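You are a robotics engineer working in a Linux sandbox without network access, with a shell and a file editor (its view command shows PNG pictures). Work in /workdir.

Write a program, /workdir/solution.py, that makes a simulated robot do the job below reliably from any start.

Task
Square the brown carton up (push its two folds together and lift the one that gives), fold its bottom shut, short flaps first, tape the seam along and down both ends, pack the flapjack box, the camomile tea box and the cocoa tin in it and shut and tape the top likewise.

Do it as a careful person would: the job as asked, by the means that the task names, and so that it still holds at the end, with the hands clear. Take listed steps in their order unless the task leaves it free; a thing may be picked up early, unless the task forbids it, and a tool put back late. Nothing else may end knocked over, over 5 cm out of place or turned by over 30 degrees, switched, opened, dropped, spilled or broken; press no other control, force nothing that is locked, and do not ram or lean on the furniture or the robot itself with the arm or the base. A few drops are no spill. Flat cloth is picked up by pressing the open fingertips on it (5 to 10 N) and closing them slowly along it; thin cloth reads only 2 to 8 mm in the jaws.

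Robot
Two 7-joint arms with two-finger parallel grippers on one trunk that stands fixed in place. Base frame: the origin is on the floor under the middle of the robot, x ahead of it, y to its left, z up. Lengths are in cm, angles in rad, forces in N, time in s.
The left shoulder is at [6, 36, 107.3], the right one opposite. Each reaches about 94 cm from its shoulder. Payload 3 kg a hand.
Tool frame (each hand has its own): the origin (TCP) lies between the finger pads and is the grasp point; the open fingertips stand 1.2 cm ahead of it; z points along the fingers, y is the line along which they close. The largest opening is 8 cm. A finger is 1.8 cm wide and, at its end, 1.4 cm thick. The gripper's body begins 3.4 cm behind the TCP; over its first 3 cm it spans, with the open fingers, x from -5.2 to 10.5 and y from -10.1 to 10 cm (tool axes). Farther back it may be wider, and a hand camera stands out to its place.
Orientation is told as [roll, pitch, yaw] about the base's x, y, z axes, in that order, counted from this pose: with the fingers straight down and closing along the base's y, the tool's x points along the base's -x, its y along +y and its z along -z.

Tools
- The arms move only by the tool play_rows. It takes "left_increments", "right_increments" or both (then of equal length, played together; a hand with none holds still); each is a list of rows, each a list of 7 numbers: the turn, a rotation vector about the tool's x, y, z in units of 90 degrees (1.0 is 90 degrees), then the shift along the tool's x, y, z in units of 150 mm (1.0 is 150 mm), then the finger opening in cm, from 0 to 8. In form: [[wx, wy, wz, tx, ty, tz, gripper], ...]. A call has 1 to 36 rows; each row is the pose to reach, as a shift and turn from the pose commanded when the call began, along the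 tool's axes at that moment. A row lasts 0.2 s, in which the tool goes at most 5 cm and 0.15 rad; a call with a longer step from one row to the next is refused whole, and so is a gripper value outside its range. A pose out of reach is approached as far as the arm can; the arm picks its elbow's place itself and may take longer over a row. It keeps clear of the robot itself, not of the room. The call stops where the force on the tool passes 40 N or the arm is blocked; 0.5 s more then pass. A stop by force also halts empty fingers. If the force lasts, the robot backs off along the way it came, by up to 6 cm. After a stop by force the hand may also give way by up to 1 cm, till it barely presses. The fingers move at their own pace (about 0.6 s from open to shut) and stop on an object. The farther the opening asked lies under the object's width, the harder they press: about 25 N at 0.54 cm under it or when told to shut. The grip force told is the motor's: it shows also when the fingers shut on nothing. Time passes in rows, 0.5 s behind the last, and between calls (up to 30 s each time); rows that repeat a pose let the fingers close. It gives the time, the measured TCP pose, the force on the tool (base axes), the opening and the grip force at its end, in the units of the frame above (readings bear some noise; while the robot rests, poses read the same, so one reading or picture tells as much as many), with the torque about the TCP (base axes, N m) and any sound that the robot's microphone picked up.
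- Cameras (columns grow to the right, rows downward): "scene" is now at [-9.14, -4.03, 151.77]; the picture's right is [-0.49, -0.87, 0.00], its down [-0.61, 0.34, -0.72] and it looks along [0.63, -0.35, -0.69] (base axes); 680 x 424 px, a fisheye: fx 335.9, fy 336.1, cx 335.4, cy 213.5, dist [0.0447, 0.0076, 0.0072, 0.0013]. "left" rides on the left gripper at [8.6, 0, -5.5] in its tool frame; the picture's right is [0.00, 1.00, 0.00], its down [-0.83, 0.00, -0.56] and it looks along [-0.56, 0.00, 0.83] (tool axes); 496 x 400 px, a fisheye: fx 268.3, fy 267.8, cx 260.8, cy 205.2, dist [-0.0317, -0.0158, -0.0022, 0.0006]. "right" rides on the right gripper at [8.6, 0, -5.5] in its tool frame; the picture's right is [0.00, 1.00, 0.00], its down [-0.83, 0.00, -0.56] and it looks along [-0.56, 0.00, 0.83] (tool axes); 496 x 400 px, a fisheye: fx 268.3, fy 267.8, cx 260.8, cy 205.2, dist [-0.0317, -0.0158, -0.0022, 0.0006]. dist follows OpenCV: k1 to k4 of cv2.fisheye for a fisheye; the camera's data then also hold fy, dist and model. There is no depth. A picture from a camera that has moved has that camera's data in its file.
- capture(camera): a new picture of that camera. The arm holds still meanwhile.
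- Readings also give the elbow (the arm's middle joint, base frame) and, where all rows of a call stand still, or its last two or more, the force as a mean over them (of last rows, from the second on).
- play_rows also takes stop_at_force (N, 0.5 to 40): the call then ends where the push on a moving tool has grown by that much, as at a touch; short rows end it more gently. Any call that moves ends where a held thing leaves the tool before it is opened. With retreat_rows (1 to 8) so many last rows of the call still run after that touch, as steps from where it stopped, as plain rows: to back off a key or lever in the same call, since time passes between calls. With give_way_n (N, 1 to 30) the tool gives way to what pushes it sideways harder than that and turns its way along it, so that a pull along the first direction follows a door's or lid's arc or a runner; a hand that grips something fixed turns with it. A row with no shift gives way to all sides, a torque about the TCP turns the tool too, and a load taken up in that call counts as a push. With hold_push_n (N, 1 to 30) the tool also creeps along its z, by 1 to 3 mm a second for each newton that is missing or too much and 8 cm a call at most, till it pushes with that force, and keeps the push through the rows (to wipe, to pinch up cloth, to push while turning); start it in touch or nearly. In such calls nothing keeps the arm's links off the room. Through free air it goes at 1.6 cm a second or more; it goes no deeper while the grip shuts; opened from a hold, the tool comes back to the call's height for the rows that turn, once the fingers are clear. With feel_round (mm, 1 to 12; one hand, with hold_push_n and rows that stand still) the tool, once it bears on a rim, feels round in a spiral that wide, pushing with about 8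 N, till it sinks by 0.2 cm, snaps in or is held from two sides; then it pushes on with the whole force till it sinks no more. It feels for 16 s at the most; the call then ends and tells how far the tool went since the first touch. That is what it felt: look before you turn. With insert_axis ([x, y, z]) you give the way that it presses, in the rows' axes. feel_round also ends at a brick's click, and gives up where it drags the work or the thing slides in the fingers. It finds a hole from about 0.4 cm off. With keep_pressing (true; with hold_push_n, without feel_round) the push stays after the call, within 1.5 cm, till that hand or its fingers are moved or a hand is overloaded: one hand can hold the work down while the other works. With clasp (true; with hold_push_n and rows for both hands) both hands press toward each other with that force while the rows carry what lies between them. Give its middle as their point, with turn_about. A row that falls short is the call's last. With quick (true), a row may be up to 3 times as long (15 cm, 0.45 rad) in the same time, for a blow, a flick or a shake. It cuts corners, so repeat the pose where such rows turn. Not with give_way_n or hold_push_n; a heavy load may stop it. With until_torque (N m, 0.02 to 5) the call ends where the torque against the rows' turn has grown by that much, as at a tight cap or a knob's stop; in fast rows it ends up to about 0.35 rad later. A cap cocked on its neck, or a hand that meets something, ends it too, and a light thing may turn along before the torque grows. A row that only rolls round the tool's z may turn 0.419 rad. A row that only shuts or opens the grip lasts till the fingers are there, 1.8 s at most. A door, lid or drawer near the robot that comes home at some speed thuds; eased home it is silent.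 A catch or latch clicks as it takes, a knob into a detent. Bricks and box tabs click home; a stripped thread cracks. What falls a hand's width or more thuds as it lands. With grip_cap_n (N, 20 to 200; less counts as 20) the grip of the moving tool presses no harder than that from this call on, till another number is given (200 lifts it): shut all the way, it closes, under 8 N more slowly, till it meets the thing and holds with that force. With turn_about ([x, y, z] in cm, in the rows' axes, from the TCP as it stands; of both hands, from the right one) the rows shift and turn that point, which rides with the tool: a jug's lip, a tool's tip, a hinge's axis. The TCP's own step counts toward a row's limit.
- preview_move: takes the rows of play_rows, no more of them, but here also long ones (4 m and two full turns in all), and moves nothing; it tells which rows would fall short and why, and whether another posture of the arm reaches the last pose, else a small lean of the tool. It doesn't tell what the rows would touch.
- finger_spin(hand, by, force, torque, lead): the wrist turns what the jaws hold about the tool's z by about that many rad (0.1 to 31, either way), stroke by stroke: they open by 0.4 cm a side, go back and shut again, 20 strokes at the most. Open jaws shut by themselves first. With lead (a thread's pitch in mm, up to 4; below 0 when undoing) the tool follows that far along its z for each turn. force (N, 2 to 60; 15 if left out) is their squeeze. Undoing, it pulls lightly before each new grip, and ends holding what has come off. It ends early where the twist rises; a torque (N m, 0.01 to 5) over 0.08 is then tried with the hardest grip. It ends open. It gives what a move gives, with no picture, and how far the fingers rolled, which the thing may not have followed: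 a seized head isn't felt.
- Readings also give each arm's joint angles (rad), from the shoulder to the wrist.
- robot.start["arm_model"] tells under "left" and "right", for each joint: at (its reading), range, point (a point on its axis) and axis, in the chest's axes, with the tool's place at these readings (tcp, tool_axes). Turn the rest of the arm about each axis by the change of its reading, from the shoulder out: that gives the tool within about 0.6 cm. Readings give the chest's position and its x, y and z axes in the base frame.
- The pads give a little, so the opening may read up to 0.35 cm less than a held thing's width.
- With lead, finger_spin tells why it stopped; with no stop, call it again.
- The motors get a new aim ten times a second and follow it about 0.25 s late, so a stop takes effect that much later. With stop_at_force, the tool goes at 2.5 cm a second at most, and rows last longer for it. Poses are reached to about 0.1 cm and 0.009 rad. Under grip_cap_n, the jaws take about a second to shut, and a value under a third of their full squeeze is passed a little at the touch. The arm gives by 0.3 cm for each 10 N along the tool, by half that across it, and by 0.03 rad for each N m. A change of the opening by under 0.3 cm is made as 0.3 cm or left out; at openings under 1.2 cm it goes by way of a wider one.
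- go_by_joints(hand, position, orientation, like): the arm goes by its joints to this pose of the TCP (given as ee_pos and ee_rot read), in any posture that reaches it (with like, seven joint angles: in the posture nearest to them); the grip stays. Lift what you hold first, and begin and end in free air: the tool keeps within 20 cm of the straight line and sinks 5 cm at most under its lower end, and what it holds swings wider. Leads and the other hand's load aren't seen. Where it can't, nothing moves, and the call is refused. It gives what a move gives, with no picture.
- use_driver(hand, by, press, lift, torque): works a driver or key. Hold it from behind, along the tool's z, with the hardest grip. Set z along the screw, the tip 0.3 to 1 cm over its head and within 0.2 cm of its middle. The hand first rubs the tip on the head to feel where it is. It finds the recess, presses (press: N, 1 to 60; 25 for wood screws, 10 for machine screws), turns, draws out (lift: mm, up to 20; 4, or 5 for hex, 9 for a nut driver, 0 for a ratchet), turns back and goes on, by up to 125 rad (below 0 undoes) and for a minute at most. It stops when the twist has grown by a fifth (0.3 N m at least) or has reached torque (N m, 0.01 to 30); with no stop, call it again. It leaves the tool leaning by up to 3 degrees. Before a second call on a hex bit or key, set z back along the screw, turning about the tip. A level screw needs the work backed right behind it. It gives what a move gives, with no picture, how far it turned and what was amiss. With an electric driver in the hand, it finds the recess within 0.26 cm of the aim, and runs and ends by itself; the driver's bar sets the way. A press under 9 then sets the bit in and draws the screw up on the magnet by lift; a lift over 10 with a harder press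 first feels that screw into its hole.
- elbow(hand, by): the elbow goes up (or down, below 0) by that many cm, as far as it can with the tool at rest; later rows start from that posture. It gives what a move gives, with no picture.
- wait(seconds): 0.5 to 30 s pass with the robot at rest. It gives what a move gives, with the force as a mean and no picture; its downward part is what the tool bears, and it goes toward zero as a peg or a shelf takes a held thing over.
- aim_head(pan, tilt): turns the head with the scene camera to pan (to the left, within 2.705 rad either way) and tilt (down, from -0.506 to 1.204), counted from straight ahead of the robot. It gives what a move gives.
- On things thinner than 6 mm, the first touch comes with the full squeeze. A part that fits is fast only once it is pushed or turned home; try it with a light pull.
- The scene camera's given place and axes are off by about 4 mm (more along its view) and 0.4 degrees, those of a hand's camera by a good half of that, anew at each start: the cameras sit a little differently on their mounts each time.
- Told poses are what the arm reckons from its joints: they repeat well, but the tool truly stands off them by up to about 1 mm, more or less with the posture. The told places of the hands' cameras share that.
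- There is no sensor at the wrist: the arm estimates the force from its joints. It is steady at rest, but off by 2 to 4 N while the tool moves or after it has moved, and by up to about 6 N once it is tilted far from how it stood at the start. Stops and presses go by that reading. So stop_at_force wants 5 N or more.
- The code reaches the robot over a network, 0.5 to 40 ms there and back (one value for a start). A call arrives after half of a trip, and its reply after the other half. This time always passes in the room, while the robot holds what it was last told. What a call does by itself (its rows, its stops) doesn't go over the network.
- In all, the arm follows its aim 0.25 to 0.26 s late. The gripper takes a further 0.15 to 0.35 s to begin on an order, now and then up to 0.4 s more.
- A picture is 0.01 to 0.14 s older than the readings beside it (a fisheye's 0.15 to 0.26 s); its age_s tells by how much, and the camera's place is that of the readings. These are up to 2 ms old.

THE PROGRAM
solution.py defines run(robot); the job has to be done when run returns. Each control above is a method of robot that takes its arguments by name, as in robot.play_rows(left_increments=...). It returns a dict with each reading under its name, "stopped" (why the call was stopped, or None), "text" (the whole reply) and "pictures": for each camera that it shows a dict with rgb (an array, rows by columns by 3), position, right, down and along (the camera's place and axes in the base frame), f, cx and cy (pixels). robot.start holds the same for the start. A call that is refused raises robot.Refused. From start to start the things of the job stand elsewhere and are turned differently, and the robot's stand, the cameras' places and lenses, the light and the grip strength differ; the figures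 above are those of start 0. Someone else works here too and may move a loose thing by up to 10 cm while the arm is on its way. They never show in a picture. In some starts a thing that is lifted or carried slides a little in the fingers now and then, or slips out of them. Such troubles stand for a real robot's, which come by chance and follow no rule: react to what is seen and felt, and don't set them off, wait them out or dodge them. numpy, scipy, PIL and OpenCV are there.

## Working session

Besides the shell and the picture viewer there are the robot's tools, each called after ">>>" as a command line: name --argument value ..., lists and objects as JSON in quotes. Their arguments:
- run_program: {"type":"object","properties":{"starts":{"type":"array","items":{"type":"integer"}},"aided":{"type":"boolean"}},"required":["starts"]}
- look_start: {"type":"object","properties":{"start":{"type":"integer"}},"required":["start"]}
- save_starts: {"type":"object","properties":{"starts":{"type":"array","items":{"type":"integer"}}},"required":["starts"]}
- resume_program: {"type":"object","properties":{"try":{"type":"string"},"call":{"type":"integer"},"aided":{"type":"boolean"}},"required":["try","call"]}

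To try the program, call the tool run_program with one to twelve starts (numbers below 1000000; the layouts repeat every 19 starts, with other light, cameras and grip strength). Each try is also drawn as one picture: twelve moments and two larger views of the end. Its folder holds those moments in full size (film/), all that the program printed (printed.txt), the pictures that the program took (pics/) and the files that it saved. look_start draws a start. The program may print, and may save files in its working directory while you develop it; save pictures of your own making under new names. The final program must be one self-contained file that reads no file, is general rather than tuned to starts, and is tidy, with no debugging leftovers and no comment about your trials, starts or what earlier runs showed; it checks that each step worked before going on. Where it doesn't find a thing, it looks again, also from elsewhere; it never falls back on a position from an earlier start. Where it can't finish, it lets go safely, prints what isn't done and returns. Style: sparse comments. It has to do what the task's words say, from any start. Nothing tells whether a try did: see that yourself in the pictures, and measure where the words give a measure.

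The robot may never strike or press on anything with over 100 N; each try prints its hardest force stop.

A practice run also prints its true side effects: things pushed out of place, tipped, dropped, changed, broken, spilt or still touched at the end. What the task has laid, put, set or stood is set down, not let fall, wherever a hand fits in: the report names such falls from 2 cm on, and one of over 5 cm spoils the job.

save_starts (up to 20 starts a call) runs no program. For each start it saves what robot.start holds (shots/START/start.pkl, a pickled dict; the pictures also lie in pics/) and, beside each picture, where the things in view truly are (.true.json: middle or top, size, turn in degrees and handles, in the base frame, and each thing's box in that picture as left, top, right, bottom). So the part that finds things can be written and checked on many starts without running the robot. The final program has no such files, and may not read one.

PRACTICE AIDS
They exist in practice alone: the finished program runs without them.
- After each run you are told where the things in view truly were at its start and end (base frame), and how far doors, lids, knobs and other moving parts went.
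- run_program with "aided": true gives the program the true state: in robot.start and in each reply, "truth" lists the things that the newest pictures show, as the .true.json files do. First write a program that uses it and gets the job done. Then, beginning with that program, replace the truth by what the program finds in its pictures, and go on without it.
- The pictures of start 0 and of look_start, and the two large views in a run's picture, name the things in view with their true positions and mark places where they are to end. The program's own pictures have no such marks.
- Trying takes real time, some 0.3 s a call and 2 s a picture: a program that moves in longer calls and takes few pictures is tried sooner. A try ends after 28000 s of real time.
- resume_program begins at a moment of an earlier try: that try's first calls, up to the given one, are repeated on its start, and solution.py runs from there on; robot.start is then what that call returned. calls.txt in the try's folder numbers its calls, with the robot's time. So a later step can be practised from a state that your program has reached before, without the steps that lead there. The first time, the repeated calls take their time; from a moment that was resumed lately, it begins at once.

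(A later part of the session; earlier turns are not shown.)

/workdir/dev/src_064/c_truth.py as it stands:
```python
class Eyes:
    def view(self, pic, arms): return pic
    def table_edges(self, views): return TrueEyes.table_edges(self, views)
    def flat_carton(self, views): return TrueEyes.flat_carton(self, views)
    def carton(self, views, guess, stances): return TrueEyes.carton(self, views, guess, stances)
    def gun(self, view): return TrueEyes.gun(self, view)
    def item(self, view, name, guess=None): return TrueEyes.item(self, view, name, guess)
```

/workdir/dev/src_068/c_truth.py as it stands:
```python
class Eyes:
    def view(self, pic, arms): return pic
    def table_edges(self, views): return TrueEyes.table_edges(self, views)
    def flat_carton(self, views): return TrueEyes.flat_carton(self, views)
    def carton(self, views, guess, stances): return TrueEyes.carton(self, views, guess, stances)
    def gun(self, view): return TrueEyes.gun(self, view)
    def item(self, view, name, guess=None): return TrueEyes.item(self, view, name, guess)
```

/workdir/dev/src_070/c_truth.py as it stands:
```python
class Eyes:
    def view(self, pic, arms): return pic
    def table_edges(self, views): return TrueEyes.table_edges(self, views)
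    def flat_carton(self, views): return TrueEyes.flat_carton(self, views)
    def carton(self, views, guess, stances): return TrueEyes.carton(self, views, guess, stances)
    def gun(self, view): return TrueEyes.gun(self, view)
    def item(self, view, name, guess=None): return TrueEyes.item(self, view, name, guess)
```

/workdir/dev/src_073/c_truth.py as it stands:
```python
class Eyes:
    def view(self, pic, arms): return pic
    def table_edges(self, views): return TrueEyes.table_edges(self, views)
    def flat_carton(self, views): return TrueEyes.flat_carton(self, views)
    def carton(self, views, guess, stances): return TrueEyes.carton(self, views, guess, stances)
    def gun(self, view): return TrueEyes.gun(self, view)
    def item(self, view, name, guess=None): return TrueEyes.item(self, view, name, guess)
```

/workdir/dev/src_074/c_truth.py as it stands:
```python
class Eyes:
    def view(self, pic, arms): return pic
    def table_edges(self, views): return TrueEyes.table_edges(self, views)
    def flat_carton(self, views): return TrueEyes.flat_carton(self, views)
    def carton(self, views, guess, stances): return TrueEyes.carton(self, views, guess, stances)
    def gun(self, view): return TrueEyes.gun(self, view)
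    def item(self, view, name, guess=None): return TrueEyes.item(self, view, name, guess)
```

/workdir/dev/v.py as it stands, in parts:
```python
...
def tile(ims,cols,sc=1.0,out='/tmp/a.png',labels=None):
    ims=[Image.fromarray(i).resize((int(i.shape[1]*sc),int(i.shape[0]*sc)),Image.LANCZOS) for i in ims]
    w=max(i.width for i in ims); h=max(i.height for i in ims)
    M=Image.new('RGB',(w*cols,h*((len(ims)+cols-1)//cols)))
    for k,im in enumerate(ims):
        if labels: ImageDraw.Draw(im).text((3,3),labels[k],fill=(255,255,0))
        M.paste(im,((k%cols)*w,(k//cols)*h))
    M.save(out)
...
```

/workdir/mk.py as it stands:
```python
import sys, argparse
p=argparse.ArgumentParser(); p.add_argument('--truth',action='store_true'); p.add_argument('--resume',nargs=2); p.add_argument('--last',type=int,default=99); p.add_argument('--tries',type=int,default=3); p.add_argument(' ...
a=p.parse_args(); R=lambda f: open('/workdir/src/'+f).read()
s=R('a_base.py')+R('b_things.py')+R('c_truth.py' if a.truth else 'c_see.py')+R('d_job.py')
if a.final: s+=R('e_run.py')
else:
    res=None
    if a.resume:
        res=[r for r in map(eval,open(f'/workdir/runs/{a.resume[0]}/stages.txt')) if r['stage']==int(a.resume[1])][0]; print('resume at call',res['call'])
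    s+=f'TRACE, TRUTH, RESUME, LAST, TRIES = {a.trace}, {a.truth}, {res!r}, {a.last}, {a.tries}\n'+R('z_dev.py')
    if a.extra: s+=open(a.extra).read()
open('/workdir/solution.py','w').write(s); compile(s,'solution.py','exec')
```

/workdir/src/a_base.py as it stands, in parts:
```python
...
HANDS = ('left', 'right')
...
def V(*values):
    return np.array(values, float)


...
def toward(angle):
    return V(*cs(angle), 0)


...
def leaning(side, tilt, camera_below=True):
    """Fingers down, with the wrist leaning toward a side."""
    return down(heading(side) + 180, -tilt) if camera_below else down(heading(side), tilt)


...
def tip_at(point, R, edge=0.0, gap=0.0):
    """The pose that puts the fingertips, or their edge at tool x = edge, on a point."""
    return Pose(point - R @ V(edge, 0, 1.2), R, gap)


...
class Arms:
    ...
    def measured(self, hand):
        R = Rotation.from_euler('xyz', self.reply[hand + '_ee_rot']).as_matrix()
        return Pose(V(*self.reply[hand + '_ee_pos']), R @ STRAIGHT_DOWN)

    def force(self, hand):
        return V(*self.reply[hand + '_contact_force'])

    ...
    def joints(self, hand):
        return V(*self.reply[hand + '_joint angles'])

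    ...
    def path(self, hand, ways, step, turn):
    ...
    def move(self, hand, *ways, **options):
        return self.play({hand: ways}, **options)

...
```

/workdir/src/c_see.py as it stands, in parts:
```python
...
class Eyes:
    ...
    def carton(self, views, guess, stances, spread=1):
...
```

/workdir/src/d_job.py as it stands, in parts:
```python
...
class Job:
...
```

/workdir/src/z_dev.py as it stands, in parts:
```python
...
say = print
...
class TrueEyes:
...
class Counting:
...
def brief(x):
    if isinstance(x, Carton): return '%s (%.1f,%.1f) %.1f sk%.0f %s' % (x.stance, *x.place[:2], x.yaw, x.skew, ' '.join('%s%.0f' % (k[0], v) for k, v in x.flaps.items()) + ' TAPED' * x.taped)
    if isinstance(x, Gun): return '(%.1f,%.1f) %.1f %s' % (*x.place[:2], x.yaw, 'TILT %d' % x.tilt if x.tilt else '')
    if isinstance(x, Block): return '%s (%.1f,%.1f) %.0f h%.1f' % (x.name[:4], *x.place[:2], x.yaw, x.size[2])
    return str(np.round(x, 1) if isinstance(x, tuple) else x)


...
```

>>> run_program --starts '[114,111,113,119]' --aided true

```text
start 114: the program ran to its end; ended at 246 s after 135 calls; force stops 0; side effects: none; picture: runs/100_start114/film.png
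truly, at the start (base frame, cm): flapjack box middle [78.9, 4.9, 76.1], turned 88.0 degrees; brown carton inside top [69.0, -18.2, 81.8], turned -99.0 degrees; camomile tea box middle [89.8, 18.7, 76.4], turned 162.0 degrees; cocoa tin middle [64.2, 3.4, 76.8], turned -133.0 degrees; brown carton back bottom flap middle [62.4, -32.4, 75.1], turned to 0.0 degrees (shut 90.0, open 0.0); brown carton back wall middle [71.7, -33.8, 75.1], turned to 178.0 degrees (shut 90.0, open 0.0); brown carton front bottom flap middle [64.6, -17.6, 74.2], turned to 0.0 degrees (shut 90.0, open 0.0); brown carton left bottom flap middle [65.5, -14.2, 74.8], turned to 0.0 degrees (shut 90.0, open 0.0); brown carton left wall middle [74.4, -15.5, 74.8], turned to 2.0 degrees (shut 90.0, open 0.0); brown carton back top flap middle [80.9, -35.2, 75.1], turned to 0.0 degrees (shut 90.0, open 0.0); brown carton front top flap middle [83.2, -20.4, 74.2], turned to 0.0 degrees (shut 90.0, open 0.0); brown carton left top flap middle [83.3, -16.9, 74.8], turned to 0.0 degrees (shut 90.0, open 0.0); red tape gun middle [76.4, -55.2, 76.9], turned 17.0 degrees
truly, at the end (base frame, cm): brown carton middle [58.4, -8.9, 87.1], turned -89.0 degrees; flapjack box middle [68.8, 33.0, 76.1], turned 90.0 degrees; camomile tea box middle [78.4, 33.0, 76.4], turned 91.0 degrees; cocoa tin middle [59.4, 32.8, 76.8], turned -179.0 degrees; brown carton right bottom flap middle [66.5, -18.4, 95.2], turned to 40.8 degrees (shut 90.0, open 0.0); brown carton back bottom flap middle [73.9, -10.5, 96.5], turned to -2.9 degrees (shut 90.0, open 0.0); brown carton front bottom flap middle [58.5, -8.9, 96.5], turned to 1.3 degrees (shut 90.0, open 0.0); brown carton right wall middle [66.2, -20.9, 87.1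], turned to 83.0 degrees (shut 90.0, open 0.0); brown carton left bottom flap middle [66.0, 1.5, 96.1], turned to 0.0 degrees (shut 90.0, open 0.0); brown carton back wall middle [73.7, -10.5, 87.1], turned to 97.0 degrees (shut 90.0, open 0.0); brown carton left wall middle [66.0, 1.5, 87.1], turned to 83.0 degrees (shut 90.0, open 0.0); brown carton right top flap middle [66.2, -20.9, 78.2], turned to -0.0 degrees (shut 90.0, open 0.0); brown carton back top flap middle [73.7, -10.5, 77.8], turned to -0.1 degrees (shut 90.0, open 0.0); brown carton front top flap middle [58.5, -8.9, 77.8], turned to 0.3 degrees (shut 90.0, open 0.0); brown carton left top flap middle [66.0, 1.5, 78.2], turned to 0.0 degrees (shut 90.0, open 0.0)
truly, parts that move: brown carton back bottom flap turns from 90 (shut) to 0 (open) degrees: 0 at the start, -6 to 0 on the way, -2.9 at the end; brown carton back wall turns from 90 (shut) to 0 (open) degrees: 178 at the start, 87.6 to 178 on the way, 97 at the end; brown carton front bottom flap turns from 90 (shut) to 0 (open) degrees: 0 at the start, 0 to 1.6 on the way, 1.3 at the end; brown carton left bottom flap turns from 90 (shut) to 0 (open) degrees: 0 at the start, 0 to 0 on the way, 0 at the end; brown carton left wall turns from 90 (shut) to 0 (open) degrees: 2 at the start, 2 to 92.4 on the way, 83 at the end; brown carton back top flap turns from 90 (shut) to 0 (open) degrees: 0 at the start, -0.1 to 0 on the way, -0.1 at the end; brown carton front top flap turns from 90 (shut) to 0 (open) degrees: 0 at the start, 0 to 0.3 on the way, 0.3 at the end; brown carton left top flap turns from 90 (shut) to 0 (open) degrees: 0 at the start, 0 to 0 on the way, 0 at the end
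36 Trouble: a thing slipped out of the left hand
86 Trouble: injected
135 DONE 135

start 111: the program ran to its end; ended at 234 s after 124 calls; force stops 0; side effects: none; picture: runs/100_start111/film.png
truly, at the start (base frame, cm): brown carton middle [69.0, -30.2, 74.2], turned -85.0 degrees; flapjack box middle [69.4, -3.5, 76.1], turned 75.0 degrees; brown carton inside top [64.0, -30.7, 81.8], turned -85.0 degrees; camomile tea box middle [69.4, 13.3, 76.4], turned -134.0 degrees; cocoa tin middle [53.3, -3.2, 76.8], turned 31.0 degrees; brown carton front bottom flap middle [59.6, -31.1, 74.2], turned to 0.0 degrees (shut 90.0, open 0.0); brown carton back bottom flap middle [61.0, -46.0, 75.1], turned to 0.0 degrees (shut 90.0, open 0.0); brown carton left bottom flap middle [59.7, -27.5, 74.8], turned to 0.0 degrees (shut 90.0, open 0.0)
truly, at the end (base frame, cm): brown carton middle [58.5, -9.3, 87.1], turned -90.0 degrees; flapjack box middle [75.2, 31.1, 76.1], turned 90.0 degrees; camomile tea box middle [65.4, 31.2, 76.4], turned -90.0 degrees; cocoa tin middle [55.9, 31.0, 76.8], turned 31.0 degrees; brown carton right bottom flap middle [66.3, -17.7, 94.3], turned to 58.5 degrees (shut 90.0, open 0.0); brown carton back bottom flap middle [73.9, -10.2, 96.5], turned to -1.1 degrees (shut 90.0, open 0.0); brown carton front bottom flap middle [58.5, -9.3, 96.5], turned to 0.1 degrees (shut 90.0, open 0.0); brown carton right wall middle [66.1, -20.9, 87.1], turned to 86.4 degrees (shut 90.0, open 0.0); brown carton left bottom flap middle [66.2, 1.4, 96.1], turned to 0.0 degrees (shut 90.0, open 0.0); brown carton back wall middle [73.8, -10.2, 87.1], turned to 93.6 degrees (shut 90.0, open 0.0); brown carton left wall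 middle [66.2, 1.4, 87.1], turned to 86.4 degrees (shut 90.0, open 0.0); brown carton right top flap middle [66.1, -20.9, 78.2], turned to -0.0 degrees (shut 90.0, open 0.0); brown carton back top flap middle [73.8, -10.2, 77.8], turned to 0.4 degrees (shut 90.0, open 0.0); brown carton front top flap middle [58.5, -9.3, 77.8], turned to 1.2 degrees (shut 90.0, open 0.0); brown carton left top flap middle [66.2, 1.4, 78.2], turned to 0.0 degrees (shut 90.0, open 0.0)
truly, parts that move: brown carton front bottom flap turns from 90 (shut) to 0 (open) degrees: 0 at the start, 0 to 0.1 on the way, 0.1 at the end; brown carton back bottom flap turns from 90 (shut) to 0 (open) degrees: 0 at the start, -4.9 to 0 on the way, -1.1 at the end; brown carton left bottom flap turns from 90 (shut) to 0 (open) degrees: 0 at the start, 0 to 0 on the way, 0 at the end; brown carton back wall turns from 90 (shut) to 0 (open) degrees: 178 at the start, 89.3 to 178 on the way, 93.6 at the end; brown carton left wall turns from 90 (shut) to 0 (open) degrees: 2 at the start, 2 to 90.7 on the way, 86.4 at the end; brown carton back top flap turns from 90 (shut) to 0 (open) degrees: 0 at the start, 0 to 0.4 on the way, 0.4 at the end; brown carton front top flap turns from 90 (shut) to 0 (open) degrees: 0 at the start, 0 to 1.2 on the way, 1.2 at the end; brown carton left top flap turns from 90 (shut) to 0 (open) degrees: 0 at the start, 0 to 0 on the way, 0 at the end
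75 Trouble: injected
124 DONE 124

start 113: the program ran to its end; ended at 219 s after 114 calls; force stops 0; side effects: none; picture: runs/100_start113/film.png
truly, at the start (base frame, cm): brown carton middle [64.1, -24.8, 74.2], turned -67.0 degrees; flapjack box middle [66.6, 19.5, 76.1], turned 26.0 degrees; brown carton inside top [59.6, -26.7, 81.8], turned -67.0 degrees; camomile tea box middle [82.1, 7.9, 76.4], turned -139.0 degrees; cocoa tin middle [69.7, 4.4, 76.8], turned -72.0 degrees; brown carton back bottom flap middle [61.4, -42.2, 75.1], turned to 0.0 degrees (shut 90.0, open 0.0); brown carton front bottom flap middle [55.5, -28.5, 74.2], turned to 0.0 degrees (shut 90.0, open 0.0); brown carton left bottom flap middle [54.5, -25.1, 74.8], turned to 0.0 degrees (shut 90.0, open 0.0); brown carton back wall middle [70.0, -38.5, 75.1], turned to 178.0 degrees (shut 90.0, open 0.0); brown carton left wall middle [62.7, -21.5, 74.8], turned to 2.0 degrees (shut 90.0, open 0.0); brown carton back top flap middle [78.6, -34.8, 75.1], turned to 0.0 degrees (shut 90.0, open 0.0); brown carton front top flap middle [72.7, -21.1, 74.2], turned to 0.0 degrees (shut 90.0, open 0.0); brown carton left top flap middle [71.0, -18.0, 74.8], turned to 0.0 degrees (shut 90.0, open 0.0); red tape gun middle [74.4, -58.0, 76.9], turned 17.0 degrees
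truly, at the end (base frame, cm): brown carton middle [58.5, -9.2, 87.1], turned -90.0 degrees; flapjack box middle [65.6, 33.1, 76.1], turned -91.0 degrees; camomile tea box middle [75.1, 33.2, 76.4], turned 89.0 degrees; cocoa tin middle [56.0, 33.1, 76.8], turned -102.0 degrees; brown carton right bottom flap middle [66.4, -17.7, 94.4], turned to 56.8 degrees (shut 90.0, open 0.0); brown carton back bottom flap middle [73.9, -10.2, 96.5], turned to -1.1 degrees (shut 90.0, open 0.0); brown carton front bottom flap middle [58.5, -9.2, 96.5], turned to 0.1 degrees (shut 90.0, open 0.0); brown carton right wall middle [66.2, -20.9, 87.1], turned to 86.3 degrees (shut 90.0, open 0.0); brown carton left bottom flap middle [66.2, 1.5, 96.1], turned to 0.0 degrees (shut 90.0, open 0.0); brown carton back wall middle [73.8, -10.2, 87.1], turned to 93.7 degrees (shut 90.0, open 0.0); brown carton left wall middle [66.2, 1.5, 87.1], turned to 86.3 degrees (shut 90.0, open 0.0); brown carton right top flap middle [66.2, -20.9, 78.2], turned to -0.0 degrees (shut 90.0, open 0.0); brown carton back top flap middle [73.8, -10.2, 77.8], turned to 0.0 degrees (shut 90.0, open 0.0); brown carton front top flap middle [58.6, -9.2, 77.8], turned to 1.2 degrees (shut 90.0, open 0.0); brown carton left top flap middle [66.2, 1.5, 78.2], turned to 0.0 degrees (shut 90.0, open 0.0); carton leaflet middle [104.3, -14.4, 87.3], turned -92.0 degrees
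truly, parts that move: brown carton back bottom flap turns from 90 (shut) to 0 (open) degrees: 0 at the start, -5 to 0 on the way, -1.1 at the end; brown carton front bottom flap turns from 90 (shut) to 0 (open) degrees: 0 at the start, 0 to 0.1 on the way, 0.1 at the end; brown carton left bottom flap turns from 90 (shut) to 0 (open) degrees: 0 at the start, 0 to 0 on the way, 0 at the end; brown carton back wall turns from 90 (shut) to 0 (open) degrees: 178 at the start, 87.8 to 178 on the way, 93.7 at the end; brown carton left wall turns from 90 (shut) to 0 (open) degrees: 2 at the start, 2 to 92.2 on the way, 86.3 at the end; brown carton back top flap turns from 90 (shut) to 0 (open) degrees: 0 at the start, 0 to 0 on the way, 0 at the end; brown carton front top flap turns from 90 (shut) to 0 (open) degrees: 0 at the start, 0 to 1.2 on the way, 1.2 at the end; brown carton left top flap turns from 90 (shut) to 0 (open) degrees: 0 at the start, 0 to 0 on the way, 0 at the end
65 Trouble: injected
114 DONE 114

start 119: the program ran to its end; ended at 295 s after 172 calls; force stops 3, the hardest at 50 N; side effects: none; picture: runs/100_start119/film.png
truly, at the start (base frame, cm): brown carton middle [62.4, -8.4, 74.2], turned -82.0 degrees; flapjack box middle [80.8, 0.2, 76.1], turned 94.0 degrees; brown carton inside top [57.5, -9.1, 81.8], turned -82.0 degrees; camomile tea box middle [78.5, 18.8, 76.4], turned -139.0 degrees; cocoa tin middle [55.6, 9.0, 76.8], turned 161.0 degrees; brown carton back bottom flap middle [55.3, -24.6, 75.1], turned to 0.0 degrees (shut 90.0, open 0.0); brown carton front bottom flap middle [53.1, -9.8, 74.2], turned to 0.0 degrees (shut 90.0, open 0.0); brown carton left bottom flap middle [53.0, -6.2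, 74.8], turned to 0.0 degrees (shut 90.0, open 0.0); brown carton back wall middle [64.6, -23.2, 75.1], turned to 178.0 degrees (shut 90.0, open 0.0); brown carton left wall middle [61.9, -4.9, 74.8], turned to 2.0 degrees (shut 90.0, open 0.0); brown carton left top flap middle [70.8, -3.6, 74.8], turned to 0.0 degrees (shut 90.0, open 0.0); brown carton back top flap middle [73.9, -21.8, 75.1], turned to 0.0 degrees (shut 90.0, open 0.0); brown carton front top flap middle [71.7, -7.0, 74.2], turned to 0.0 degrees (shut 90.0, open 0.0)
truly, at the end (base frame, cm): brown carton middle [66.6, 13.6, 74.2], turned -93.0 degrees; flapjack box middle [66.1, 35.5, 76.1], turned 87.0 degrees; brown carton inside top [61.7, 13.9, 81.8], turned -93.0 degrees; camomile tea box middle [75.1, 32.2, 76.4], turned -90.0 degrees; cocoa tin middle [56.0, 33.0, 76.8], turned 161.0 degrees; brown carton left wall middle [66.9, 18.7, 79.1], turned to 37.4 degrees (shut 90.0, open 0.0); brown carton back wall middle [66.0, 1.7, 83.7], turned to 142.6 degrees (shut 90.0, open 0.0); brown carton left top flap middle [75.9, 18.3, 79.1], turned to 0.0 degrees (shut 90.0, open 0.0); brown carton back top flap middle [75.4, 1.2, 83.7], turned to 0.1 degrees (shut 90.0, open 0.0); brown carton left bottom flap middle [57.9, 19.2, 79.1], turned to 0.0 degrees (shut 90.0, open 0.0); brown carton back bottom flap middle [56.6, 2.2, 83.7], turned to 0.1 degrees (shut 90.0, open 0.0); brown carton right bottom flap middle [56.7, -3.0, 78.8], turned to 0.1 degrees (shut 90.0, open 0.0); brown carton front top flap middle [76.0, 13.1, 74.2], turned to 0.1 degrees (shut 90.0, open 0.0); brown carton front bottom flap middle [57.3, 14.1, 74.2], turned to 0.5 degrees (shut 90.0, open 0.0)
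truly, parts that move: brown carton back bottom flap turns from 90 (shut) to 0 (open) degrees: 0 at the start, 0 to 0.1 on the way, 0.1 at the end; brown carton front bottom flap turns from 90 (shut) to 0 (open) degrees: 0 at the start, 0 to 0.6 on the way, 0.5 at the end; brown carton left bottom flap turns from 90 (shut) to 0 (open) degrees: 0 at the start, 0 to 0 on the way, 0 at the end; brown carton back wall turns from 90 (shut) to 0 (open) degrees: 178 at the start, 89.1 to 178 on the way, 142.6 at the end; brown carton left wall turns from 90 (shut) to 0 (open) degrees: 2 at the start, 2 to 91 on the way, 37.4 at the end; brown carton left top flap turns from 90 (shut) to 0 (open) degrees: 0 at the start, 0 to 0 on the way, 0 at the end; brown carton back top flap turns from 90 (shut) to 0 (open) degrees: 0 at the start, 0 to 0.1 on the way, 0.1 at the end; brown carton front top flap turns from 90 (shut) to 0 (open) degrees: 0 at the start, 0 to 0.1 on the way, 0.1 at the end
77 Trouble: injected
105 Trouble: the carton did not open
131 Trouble: the carton did not open
141 Trouble: stopped in row 29 (left hand): the force on the tool passed its limit at 46 N (th
150 Trouble: stopped in row 31 (left hand): the force on the tool passed its limit at 44 N (th
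169 Trouble: stopped in row 3 (left hand): the force on the tool passed its limit at 50 N (the
172 FAILED square the carton up
```

```bash
cd /workdir; for s in 114 119 111; do echo "#### $s"; sed -n '/== 2/,$p' runs/100_start$s/log.txt | cut -c1-190 | head -62; done
```

```text
#### 114
== 2 square the carton up 53
  56 flat_carton 1.32 lying (73.7,-18.8) -98.0 sk2   | true lying (73.9,-19.0) -99.0 sk2  
  63 flat_carton 1.32 lying (66.6,-11.0) -98.7 sk2   | true lying (66.9,-10.9) -99.0 sk2  
  70 flat_carton 1.33 lying (66.0,-9.9) -93.8 sk2   | true lying (66.3,-10.0) -94.0 sk2  
    sq 0 l [-2.  3.  4.] [-0.05 -0.09] r [ 0.  2. -0.] [ 0.01 -0.03] [-0.34 -0.15  0.33] 
    sq 0 l [-0. 23.  2.] [ 0.98 -0.12] r [ -0. -20.   1.] [-1.1   0.08] [-0.33 -0.03 -0.15] 
    sq 6 l [ 0. 22.  2.] [ 0.98 -0.12] r [ -1. -20.  -0.] [-1.12  0.1 ] [-0.31 -0.04 -0.14] 
    sq 13 l [-0. 21.  2.] [ 0.88 -0.12] r [ -3. -16.   1.] [-0.94  0.21] [-0.33  0.   -0.14] 
    sq 20 l [-1. 19.  2.] [ 0.78 -0.12] r [  0. -13.   2.] [-0.85  0.24] [-0.31 -0.06 -0.11] 
    sq 30 l [ 0. 14. -1.] [ 0.62 -0.14] r [  0. -12.   4.] [-0.63  0.23] [-0.03 -0.25 -0.07] 
    sq 45 l [ 0. 10. -1.] [ 0.46 -0.11] r [ 0. -9.  6.] [-0.46  0.35] [-0.03 -0.07  0.02] 
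    sq 60 l [ 3.  5. -4.] [ 0.34 -0.12] r [ 1. -8.  8.] [-0.34  0.44] [-0.01  0.29 -0.14] 
    sq 75 l [ 1.  1. -2.] [-0.02 -0.09] r [ 0. -6. 12.] [-0.29  0.6 ] [ 0.11  0.05 -0.28] lying (66.2,-10.1) -94.0 sk78 
    sq 85 l [ 1.  2. -2.] [-0.07 -0.09] r [-1. -3. 14.] [-0.24  0.76] [ 0.01  0.27 -0.18] lying (66.2,-10.1) -94.0 sk90 
    sq 92 l [ 1.  2. -1.] [ 0.11 -0.01] r [-1. -2. 18.] [-0.18  0.89] [0.16 0.1  0.01] lying (66.2,-10.0) -94.0 sk91 
  at 85 Trouble ['attempt:1742', 'square_up:1155', 'push_folds:1094', 'both:1937'] [ 0.8  1.8 -1.2] [-1.4 -2.  17.5] 3.96 3.96 [66.8  2.9 77.2] [ 65.4 -22.1  90.3]
Trouble: injected
  95 carton 1.27 lying (66.1,-6.6) -93.8 sk37   | true lying (66.4,-6.6) -94.0 sk38  5s
    sq 0 l [-1. -2.  0.] [-0.06 -0.04] r [1. 1. 0.] [-0.02  0.  ] [ 0.06 -0.06  0.07] lying (66.4,-6.6) -94.0 sk38 
    sq 0 l [-0. 11.  4.] [0.53 0.12] r [ -2. -11.   7.] [-0.42  0.39] [-0.16  0.12  0.09] lying (66.5,-6.7) -94.0 sk39 
    sq 45 l [-0. 10.  4.] [0.39 0.07] r [ 1. -8.  6.] [-0.36  0.37] [-0.09 -0.02 -0.19] lying (66.5,-6.7) -94.0 sk47 
    sq 60 l [-1.  5.  0.] [ 0.36 -0.05] r [ 2. -6.  6.] [-0.23  0.46] [ 0.18 -0.11 -0.09] lying (66.5,-6.8) -94.0 sk62 
    sq 75 l [-1.  6. -1.] [0.15 0.06] r [-1. -4.  8.] [-0.27  0.57] [-0.2   0.09  0.19] lying (66.5,-6.7) -94.0 sk75 
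    sq 85 l [ 2.  5. -2.] [ 0.17 -0.  ] r [ 1. -4.  9.] [-0.19  0.68] [-0.19  0.1   0.01] lying (66.5,-6.7) -94.0 sk85 
    sq 92 l [ 1.  4. -0.] [ 0.16 -0.02] r [-1. -1. 12.] [-0.15  0.8 ] [0.25 0.08 0.02] lying (66.5,-6.7) -94.0 sk92 
  122 carton 1.03 lying (69.0,-3.5) -84.9 sk84   | true lying (69.4,-3.0) -85.0 sk82  5s
    grip right 0.31 26.8
  135 carton 1.22 bottom up (65.8,-9.5) -88.8 sk81 r-2 l-3 f42 n8  | true bottom up (66.1,-9.7) -89.0 sk83 r1 l-3 n0 f41 4s
DONE 135
#### 119
== 2 square the carton up 51
  54 flat_carton 1.29 lying (61.0,-8.9) -74.0 sk2   | true lying (60.7,-8.7) -74.0 sk2  
  61 flat_carton 1.30 lying (66.0,-9.9) -93.8 sk2   | true lying (65.7,-9.7) -94.0 sk2  
    sq 0 l [0. 0. 1.] [ 0.01 -0.06] r [-1.  1. -1.] [ 0.03 -0.02] [ 0.06 -0.05 -0.1 ] 
    sq 0 l [-0. 18.  2.] [ 1.04 -0.01] r [ -2. -18.   1.] [-0.99  0.03] [ 0.26 -0.06 -0.29] 
    sq 6 l [-0. 18.  1.] [ 1.07 -0.01] r [ -2. -18.   0.] [-0.97  0.1 ] [ 0.27 -0.14 -0.31] 
    sq 13 l [ 0. 17.  1.] [ 0.97 -0.01] r [ -3. -17.   0.] [-0.89  0.12] [ 0.25  0.   -0.27] 
    sq 20 l [ 1. 15.  0.] [ 0.89 -0.02] r [ -3. -15.   2.] [-0.82  0.18] [ 0.24  0.09 -0.2 ] 
    sq 30 l [ 1. 12. -3.] [ 0.73 -0.17] r [ -1. -11.   4.] [-0.54  0.27] [ 0.17 -0.03 -0.16] 
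    sq 45 l [-2. 12. -4.] [ 0.58 -0.12] r [-1. -9.  6.] [-0.42  0.34] [-0.13 -0.03 -0.02] 
    sq 60 l [-1.  5. -2.] [ 0.44 -0.01] r [-2. -6.  8.] [-0.28  0.47] [-0.02 -0.08  0.12] 
    sq 75 l [-3. -0. -4.] [ 0.09 -0.01] r [-3. -6. 12.] [-0.31  0.6 ] [-0.11 -0.11  0.18] lying (65.8,-10.0) -93.0 sk78 
    sq 85 l [-2.  1. -3.] [ 0.09 -0.02] r [-3. -2. 15.] [-0.15  0.78] [-0.13  0.05  0.19] lying (65.8,-10.0) -94.0 sk90 
    sq 92 l [-3.  3. -1.] [0.24 0.04] r [-3. -2. 19.] [-0.09  0.91] [-0.06  0.05  0.16] lying (65.8,-9.9) -93.0 sk91 
  at 76 Trouble ['attempt:1742', 'square_up:1155', 'push_folds:1094', 'both:1937'] [-2.7  3.3 -1.4] [-3.1 -2.  18.9] 4.0 3.98 [66.8  3.  77.2] [ 65.5 -21.9  90.3]
Trouble: injected
  86 carton 1.31 lying (65.6,-6.3) -93.2 sk37   | true lying (65.7,-6.5) -93.0 sk37  5s
    sq 0 l [-2. -0.  1.] [ 0.02 -0.02] r [1. 1. 0.] [ 0.02 -0.03] [ 0.18 -0.15 -0.03] lying (65.7,-6.5) -93.0 sk37 
    sq 0 l [0. 3. 4.] [0.14 0.16] r [-1. -1.  0.] [-0.05  0.06] [ 0.34  0.24 -0.06] lying (65.7,-6.7) -93.0 sk42 
    sq 45 l [-0.  2.  0.] [-0.06  0.02] r [-1.  0. -1.] [ 0.05 -0.07] [-0.07  0.03 -0.11] lying (65.7,-6.9) -93.0 sk50 
    sq 60 l [ 1.  2. -0.] [-0.05  0.06] r [-1. -0. -1.] [ 0.03 -0.12] [-0.1   0.24 -0.1 ] lying (65.7,-6.8) -93.0 sk62 
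    sq 75 l [-1.  2. -2.] [-0.04  0.07] r [-1.  0. -1.] [ 0.04 -0.08] [-0.31 -0.03 -0.08] lying (65.7,-6.4) -93.0 sk65 
    sq 85 l [-1.  2.  1.] [0.01 0.04] r [ 0. -0.  1.] [-0.01 -0.  ] [ 0.02  0.04 -0.11] lying (65.7,-6.1) -93.0 sk67 
    sq 92 l [-2. -1. -1.] [0.01 0.05] r [-3. -1. -0.] [-0.01 -0.04] [-0.04 -0.03  0.16] lying (65.8,-5.3) -93.0 sk59 
  at 104 Trouble ['attempt:1742', 'square_up:1156', 'fold_first_flap:1103', 'require:25'] [-0.3 -0.1 -0.8] [-0.4  0.  -0.4] 6.02 3.98 [66.   0.7 90. ] [ 64.9 -18.3  89.4]
Trouble: the carton did not open
  112 carton 1.36 lying (66.3,2.7) -93.0 sk36   | true lying (66.2,2.5) -93.0 sk37  4s
    sq 0 l [-2.  0. -1.] [-0.02  0.03] r [-1.  2.  0.] [-0.01  0.  ] [ 0.07  0.03 -0.06] lying (66.2,2.5) -93.0 sk37 
    sq 0 l [-1.  5.  2.] [0.08 0.1 ] r [-3. -4.  3.] [-0.12  0.  ] [ 0.21  0.05 -0.14] lying (66.3,2.1) -93.0 sk42 
    sq 45 l [-1.  2.  0.] [ 0.01 -0.04] r [-1.  2. -1.] [-0.01 -0.01] [-0.11 -0.07  0.09] lying (66.3,2.0) -93.0 sk50 
    sq 60 l [-1.  1. -1.] [-0.04 -0.  ] r [-1. -1. -1.] [-0.09 -0.03] [-0.11  0.26 -0.07] lying (66.3,2.2) -93.0 sk61 
    sq 75 l [-1.  2. -2.] [-0.01  0.02] r [-1. -0. -1.] [-0.08 -0.03] [-0.07  0.07 -0.12] lying (66.3,2.6) -93.0 sk65 
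    sq 85 l [-2. -1. -3.] [0.03 0.07] r [ 0. -1.  0.] [-0.09  0.02] [-0.33 -0.02  0.02] lying (66.3,2.9) -93.0 sk67 
    sq 92 l [-2. -0. -2.] [0.06 0.02] r [-2. -1.  1.] [-0.03 -0.03] [-0.2  -0.07  0.01] lying (66.3,3.7) -93.0 sk60 
  at 130 Trouble ['attempt:1742', 'square_up:1156', 'fold_first_flap:1103', 'require:25'] [-1.1 -0.2 -0.1] [ 0.   1.6 -0.7] 5.99 3.98 [66.7  9.7 90. ] [65.7 -9.3 89.4]
Trouble: the carton did not open
  139 carton 0.96 lying (67.0,14.4) -92.3 sk30   | true lying (66.8,11.5) -93.0 sk37  4s
  STOP 140 stopped in row 29 (left hand): the force on the tool passed its limit at 46 N (the readings are from after the
  at 140 Trouble ['attempt:1742', 'square_up:1155', 'push_folds:1088', 'go:867', 'travel:246', 'play:193', 'require:25'] [-0.6  1.   5.4] [-0.3  0.8  1.8] 4.03 3.98 [68.1 28.  79.6] [ 66.  -
Trouble: stopped in row 29 (left hand): the force on the tool passed its limit at 46 N (the readings are from after the stop); the commanded pose is now the measured one
  148 carton 0.96 lying (67.0,14.5) -92.3 sk30   | true lying (66.8,11.5) -93.0 sk37  4s
  STOP 149 stopped in row 31 (left hand): the force on the tool passed its limit at 44 N (the readings are from after the
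  at 149 Trouble ['attempt:1742', 'square_up:1155', 'push_folds:1088', 'go:867', 'travel:246', 'play:193', 'require:25'] [-0.7  1.   4.4] [0.7 1.4 0.4] 4.03 3.98 [68.2 28.1 79.6] [ 66.  -12.
Trouble: stopped in row 31 (left hand): the force on the tool passed its limit at 44 N (the readings are from after the stop); the commanded pose is now the measured one
  157 carton 1.26 lying (66.9,12.2) -93.1 sk34   | true lying (66.8,11.8) -93.0 sk35  4s
    sq 0 l [-1. -0.  5.] [0.01 0.28] r [-1.  2.  0.] [-0.01 -0.01] [ 0.09 -0.23  0.04] lying (66.8,11.8) -93.0 sk35 
    sq 0 l [-0.  4.  3.] [0.3  0.29] r [ 0. -2.  2.] [-0.09  0.04] [ 0.07  0.1  -0.15] lying (66.9,12.0) -93.0 sk39 
    sq 45 l [-1. -1. 15.] [-0.12  0.75] r [-1. -1. -1.] [-0.07 -0.03] [ 0.54  0.24 -0.1 ] lying (66.9,12.2) -93.0 sk47 
    sq 60 l [-10.  -7.  36.] [-0.38  1.79] r [-0. -1. -1.] [-0.06 -0.02] [2.43 0.26 0.52] lying (66.9,12.3) -93.0 sk60 
  STOP 167 stopped in row 3 (left hand): the force on the tool passed its limit at 50 N (the readings are from after the 
    sq 75 l [-3.  1.  3.] [-0.51  1.86] r [0. 1. 1.] [-2.62 -0.99] [ 0.   -0.1   0.14] lying (67.0,12.6) -93.0 sk63 
  at 168 Trouble ['attempt:1742', 'square_up:1155', 'push_folds:1094', 'both:1927', 'both:217', 'play:193', 'require:25'] [-3.4  0.8  2.8] [0.2 1.1 1.2] 4.0 3.98 [68.1 23.9 77.7] [66.2 -6.5 
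Trouble: stopped in row 3 (left hand): the force on the tool passed its limit at 50 N (the readings are from after the stop); the commanded pose is now the measured one
FAILED square the carton up
#### 111
== 2 square the carton up 42
  45 flat_carton 1.28 lying (68.8,-30.2) -84.2 sk2   | true lying (69.0,-30.2) -85.0 sk2  
  52 flat_carton 1.25 lying (65.0,-10.9) -89.1 sk2   | true lying (65.3,-10.9) -90.0 sk2  
  59 flat_carton 1.27 lying (66.0,-10.1) -93.8 sk2   | true lying (66.3,-10.2) -94.0 sk2  
    sq 0 l [ 2.  2. -1.] [-0.02  0.03] r [-2. -2. -1.] [-0.06  0.  ] [-0.06  0.15  0.06] 
    sq 0 l [ 1. 18.  0.] [0.86 0.05] r [ -1. -21.   0.] [-1.02  0.14] [ 0.03  0.19 -0.31] 
    sq 6 l [ 1. 19.  0.] [0.87 0.04] r [ -1. -20.   0.] [-1.02  0.11] [ 0.01  0.22 -0.3 ] 
    sq 13 l [ 1. 17. -1.] [0.8  0.04] r [ -3. -15.  -1.] [-0.9   0.13] [ 0.07  0.18 -0.3 ] 
    sq 20 l [ 2. 16. -1.] [0.74 0.02] r [ -3. -14.   1.] [-0.77  0.19] [ 0.02  0.27 -0.27] 
    sq 30 l [ 2. 11. -4.] [ 0.52 -0.12] r [ -2. -10.   2.] [-0.62  0.29] [0.26 0.37 0.  ] 
    sq 45 l [ 1. 10. -6.] [ 0.42 -0.03] r [-3. -9.  6.] [-0.51  0.31] [0.02 0.2  0.  ] 
    sq 60 l [ 3.  4. -4.] [ 0.28 -0.01] r [-2. -8.  8.] [-0.39  0.41] [ 0.14  0.43 -0.2 ] 
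    sq 75 l [ 4.  1. -5.] [0.06 0.05] r [-3. -8. 10.] [-0.31  0.59] [ 0.16  0.46 -0.24] lying (66.4,-10.2) -94.0 sk77 
    sq 85 l [ 5. -1. -5.] [-0.14  0.09] r [-4. -7. 13.] [-0.22  0.77] [ 0.06  0.58 -0.56] lying (66.4,-10.3) -94.0 sk90 
    sq 92 l [ 4.  2. -3.] [0.07 0.19] r [-2. -6. 16.] [-0.23  0.94] [ 0.06  0.54 -0.69] lying (66.4,-10.2) -94.0 sk90 
  at 74 Trouble ['attempt:1742', 'square_up:1155', 'push_folds:1094', 'both:1937'] [ 4.2  2.4 -3.3] [-2.  -5.7 15.7] 3.95 3.97 [66.8  2.7 77.4] [ 65.4 -22.3  90.3]
Trouble: injected
  84 carton 1.28 lying (66.6,-7.2) -94.9 sk38   | true lying (66.6,-7.0) -94.0 sk38  5s
    sq 0 l [ 1.  1. -1.] [-0.07 -0.03] r [-3.  0.  1.] [0.06 0.04] [-0.08  0.26 -0.03] lying (66.6,-7.0) -94.0 sk38 
    sq 0 l [ 2. 10. -1.] [0.45 0.11] r [-3. -9.  7.] [-0.36  0.4 ] [-0.17  0.05  0.05] lying (66.5,-7.3) -95.0 sk38 
    sq 45 l [ 2.  8. -2.] [0.34 0.07] r [-2. -9.  6.] [-0.31  0.36] [-0.07  0.1   0.08] lying (66.5,-7.3) -95.0 sk45 
    sq 60 l [ 1.  6. -2.] [ 0.29 -0.03] r [-4. -6.  8.] [-0.22  0.41] [ 0.18  0.24 -0.18] lying (66.5,-7.4) -94.0 sk60 
    sq 75 l [ 2.  4. -2.] [0.08 0.08] r [-0. -5. 10.] [-0.23  0.63] [ 0.02  0.16 -0.12] lying (66.5,-7.4) -94.0 sk74 
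    sq 85 l [ 3.  3. -3.] [0.1  0.05] r [-3. -4. 13.] [-0.15  0.78] [ 0.2   0.28 -0.26] lying (66.5,-7.4) -94.0 sk84 
    sq 92 l [ 3.  4. -4.] [0.1  0.07] r [-4. -2. 14.] [-0.08  0.96] [ 0.    0.38 -0.14] lying (66.5,-7.4) -94.0 sk91 
  111 carton 1.12 lying (67.7,-6.1) -87.5 sk86   | true lying (67.9,-6.1) -88.0 sk87  5s
    grip right 0.34 21.7
  124 carton 1.16 bottom up (66.1,-9.9) -89.8 sk86 r-2 l3 f57 n6  | true bottom up (66.2,-9.8) -90.0 sk86 r0 l-1 n0 f58 5s
DONE 124
```

```bash
cd /workdir; cat > dev/x_r114.py <<'EOF'

def run(robot):
    global JOB
    JOB = job = Job(Counting(robot, 67)); A = job.arms
    def show(tag):
        pic = robot.capture(camera='scene')
        c = TrueEyes.carton(None, [pic], None, None)
        with np.printoptions(precision=2):
            m = A.measured('left')
            say(tag, 'L', m.p, 'tilt %.1f' % np.degrees(np.arccos(-m.R[2, 2])), A.force('left'), V(*A.reply['left_torque']), 'R', A.measured('right').p, A.force('right'), A.joints('left'), V(*A.reply['left_elbow']), brief(c))
    show('start')
    for h in HANDS: A.aim[h].gap = 4.0
    a = toward(-94); m = A.measured('left'); tip = m.p + m.R @ V(0.9, 0, 1.2)
    say('tip', tip)
    for k in np.linspace(0, 1, 6)[1:]:
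        try: A.move('left', tip_at(tip - a * 0.3 * k + Z * 0.6 * k, leaning(-a, 56 + 5 * k, False), 0.9, 4.0))
        except Trouble as t: say(t)
        show('%.1f' % k)
EOF
python mk.py --extra dev/x_r114.py
```

```text
(no output)
```

>>> resume_program --try "runs/099_start114" --call 67 --aided true

```text
start 114: the program ran to its end; ended at 124 s after 11 calls; force stops 0; side effects: welcome carton right is still touched; picture: runs/101_start114/film.png
truly, at the start (base frame, cm): flapjack box middle [78.9, 4.9, 76.1], turned 88.0 degrees; brown carton inside top [69.0, -18.2, 81.8], turned -99.0 degrees; camomile tea box middle [89.8, 18.7, 76.4], turned 162.0 degrees; cocoa tin middle [64.2, 3.4, 76.8], turned -133.0 degrees; brown carton back bottom flap middle [62.4, -32.4, 75.1], turned to 0.0 degrees (shut 90.0, open 0.0); brown carton back wall middle [71.7, -33.8, 75.1], turned to 178.0 degrees (shut 90.0, open 0.0); brown carton front bottom flap middle [64.6, -17.6, 74.2], turned to 0.0 degrees (shut 90.0, open 0.0); brown carton left bottom flap middle [65.5, -14.2, 74.8], turned to 0.0 degrees (shut 90.0, open 0.0); brown carton left wall middle [74.4, -15.5, 74.8], turned to 2.0 degrees (shut 90.0, open 0.0); brown carton back top flap middle [80.9, -35.2, 75.1], turned to 0.0 degrees (shut 90.0, open 0.0); brown carton front top flap middle [83.2, -20.4, 74.2], turned to 0.0 degrees (shut 90.0, open 0.0); brown carton left top flap middle [83.3, -16.9, 74.8], turned to 0.0 degrees (shut 90.0, open 0.0); red tape gun middle [76.4, -55.2, 76.9], turned 17.0 degrees
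truly, at the end (base frame, cm): brown carton middle [66.0, -10.2, 74.2], turned -94.0 degrees; flapjack box middle [69.0, 33.0, 76.1], turned 91.0 degrees; brown carton inside top [61.0, -9.9, 81.8], turned -94.0 degrees; camomile tea box middle [78.4, 33.0, 76.4], turned 91.0 degrees; cocoa tin middle [59.3, 32.7, 76.8], turned -162.0 degrees; brown carton left wall middle [66.7, 0.1, 81.8], turned to 83.3 degrees (shut 90.0, open 0.0); brown carton right wall middle [65.2, -22.2, 81.8], turned to 83.3 degrees (shut 90.0, open 0.0); brown carton left bottom flap middle [57.7, 0.7, 81.8], turned to 0.0 degrees (shut 90.0, open 0.0); brown carton left top flap middle [75.7, -0.5, 81.8], turned to 0.0 degrees (shut 90.0, open 0.0); brown carton back wall middle [65.9, -12.0, 89.4], turned to 96.7 degrees (shut 90.0, open 0.0); brown carton right top flap middle [74.1, -22.9, 81.8], turned to -0.0 degrees (shut 90.0, open 0.0); brown carton right bottom flap middle [56.2, -21.6, 81.8], turned to -0.0 degrees (shut 90.0, open 0.0); brown carton back top flap middle [75.2, -12.6, 89.4], turned to 0.1 degrees (shut 90.0, open 0.0); brown carton back bottom flap middle [56.5, -11.3, 89.4], turned to 0.1 degrees (shut 90.0, open 0.0); brown carton front bottom flap middle [56.6, -9.6, 74.2], turned to 0.1 degrees (shut 90.0, open 0.0); brown carton front top flap middle [75.3, -10.9, 74.2], turned to 0.0 degrees (shut 90.0, open 0.0)
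truly, parts that move: brown carton back bottom flap turns from 90 (shut) to 0 (open) degrees: 0 at the start, 0 to 0.1 on the way, 0.1 at the end; brown carton back wall turns from 90 (shut) to 0 (open) degrees: 178 at the start, 89.8 to 178 on the way, 96.7 at the end; brown carton front bottom flap turns from 90 (shut) to 0 (open) degrees: 0 at the start, 0 to 0.1 on the way, 0.1 at the end; brown carton left bottom flap turns from 90 (shut) to 0 (open) degrees: 0 at the start, 0 to 0 on the way, 0 at the end; brown carton left wall turns from 90 (shut) to 0 (open) degrees: 2 at the start, 2 to 90.2 on the way, 83.3 at the end; brown carton back top flap turns from 90 (shut) to 0 (open) degrees: 0 at the start, 0 to 0.1 on the way, 0.1 at the end; brown carton front top flap turns from 90 (shut) to 0 (open) degrees: 0 at the start, 0 to 0.1 on the way, 0 at the end; brown carton left top flap turns from 90 (shut) to 0 (open) degrees: 0 at the start, 0 to 0 on the way, 0 at the end
start L [66.77  2.11 76.65] tilt 56.2 [-0.4  0.7 -2.7] [ 0.11 -0.06  0.13] R [ 65.16 -24.16  90.14] [-1.1 -3.4 15.1] [-0.29  1.14  0.78  1.67  0.6   0.52  1.06] [ 37.5   39.39 115.09] lying (65.9,-10.4) -94.0 sk90 
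tip [66.7  0.6 76.7]
0.2 L [66.84  2.11 76.76] tilt 56.7 [-0.7  1.  -2. ] [ 0.09 -0.1   0.17] R [ 65.15 -24.21  90.13] [ 0.1 -3.2 14.7] [-0.3   1.15  0.79  1.67  0.6   0.53  1.05] [ 37.49  39.51 115.01] lying (66.0,-10.4) -94.0 sk90 
0.4 L [66.83  2.25 76.81] tilt 57.6 [-0.4  1.2 -1.7] [ 0.27 -0.05  0.06] R [ 65.12 -24.22  90.12] [ 0.2 -3.4 14.5] [-0.31  1.15  0.8   1.67  0.61  0.53  1.04] [ 37.51  39.9  114.8 ] lying (66.0,-10.4) -94.0 sk90 
0.6 L [66.82  2.32 76.98] tilt 58.7 [ 0.2  2.6 -0.1] [ 0.1  -0.12 -0.04] R [ 65.12 -24.21  90.11] [ 0.  -3.3 14.4] [-0.32  1.16  0.81  1.67  0.61  0.54  1.03] [ 37.49  40.2  114.7 ] lying (66.0,-10.2) -94.0 sk83 
0.8 L [66.81  2.31 77.05] tilt 59.7 [-0.6  2.6 -1.5] [-0.08  0.03  0.02] R [ 65.12 -24.2   90.11] [ 0.3 -3.  14.2] [-0.33  1.17  0.82  1.67  0.62  0.55  1.02] [ 37.5   40.5  114.41] lying (66.0,-10.2) -94.0 sk83 
1.0 L [66.79  2.34 77.15] tilt 60.7 [0.5 1.1 0. ] [ 0.08  0.17 -0.12] R [ 65.12 -24.2   90.11] [ 0.3 -3.1 13.8] [-0.34  1.18  0.83  1.67  0.62  0.56  1.01] [ 37.61  40.81 114.2 ] lying (66.0,-10.2) -94.0 sk83
```

```bash
cd /workdir; ls runs/101_start114/pics | head -30; python - <<'EOF'
import glob,sys,numpy as np
from PIL import Image
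sys.path.insert(0,'dev')
from v import tile
fs=sorted(glob.glob('runs/101_start114/pics/*scene.png'))[-6:]
tile([np.array(Image.open(f).convert('RGB'))[120:330,130:400] for f in fs],3,2.0,labels=[f[-14:] for f in fs])
EOF
```

```text
088_scene.json
088_scene.png
090_scene.json
090_scene.png
092_scene.json
092_scene.png
094_scene.json
094_scene.png
096_scene.json
096_scene.png
098_scene.json
098_scene.png
```

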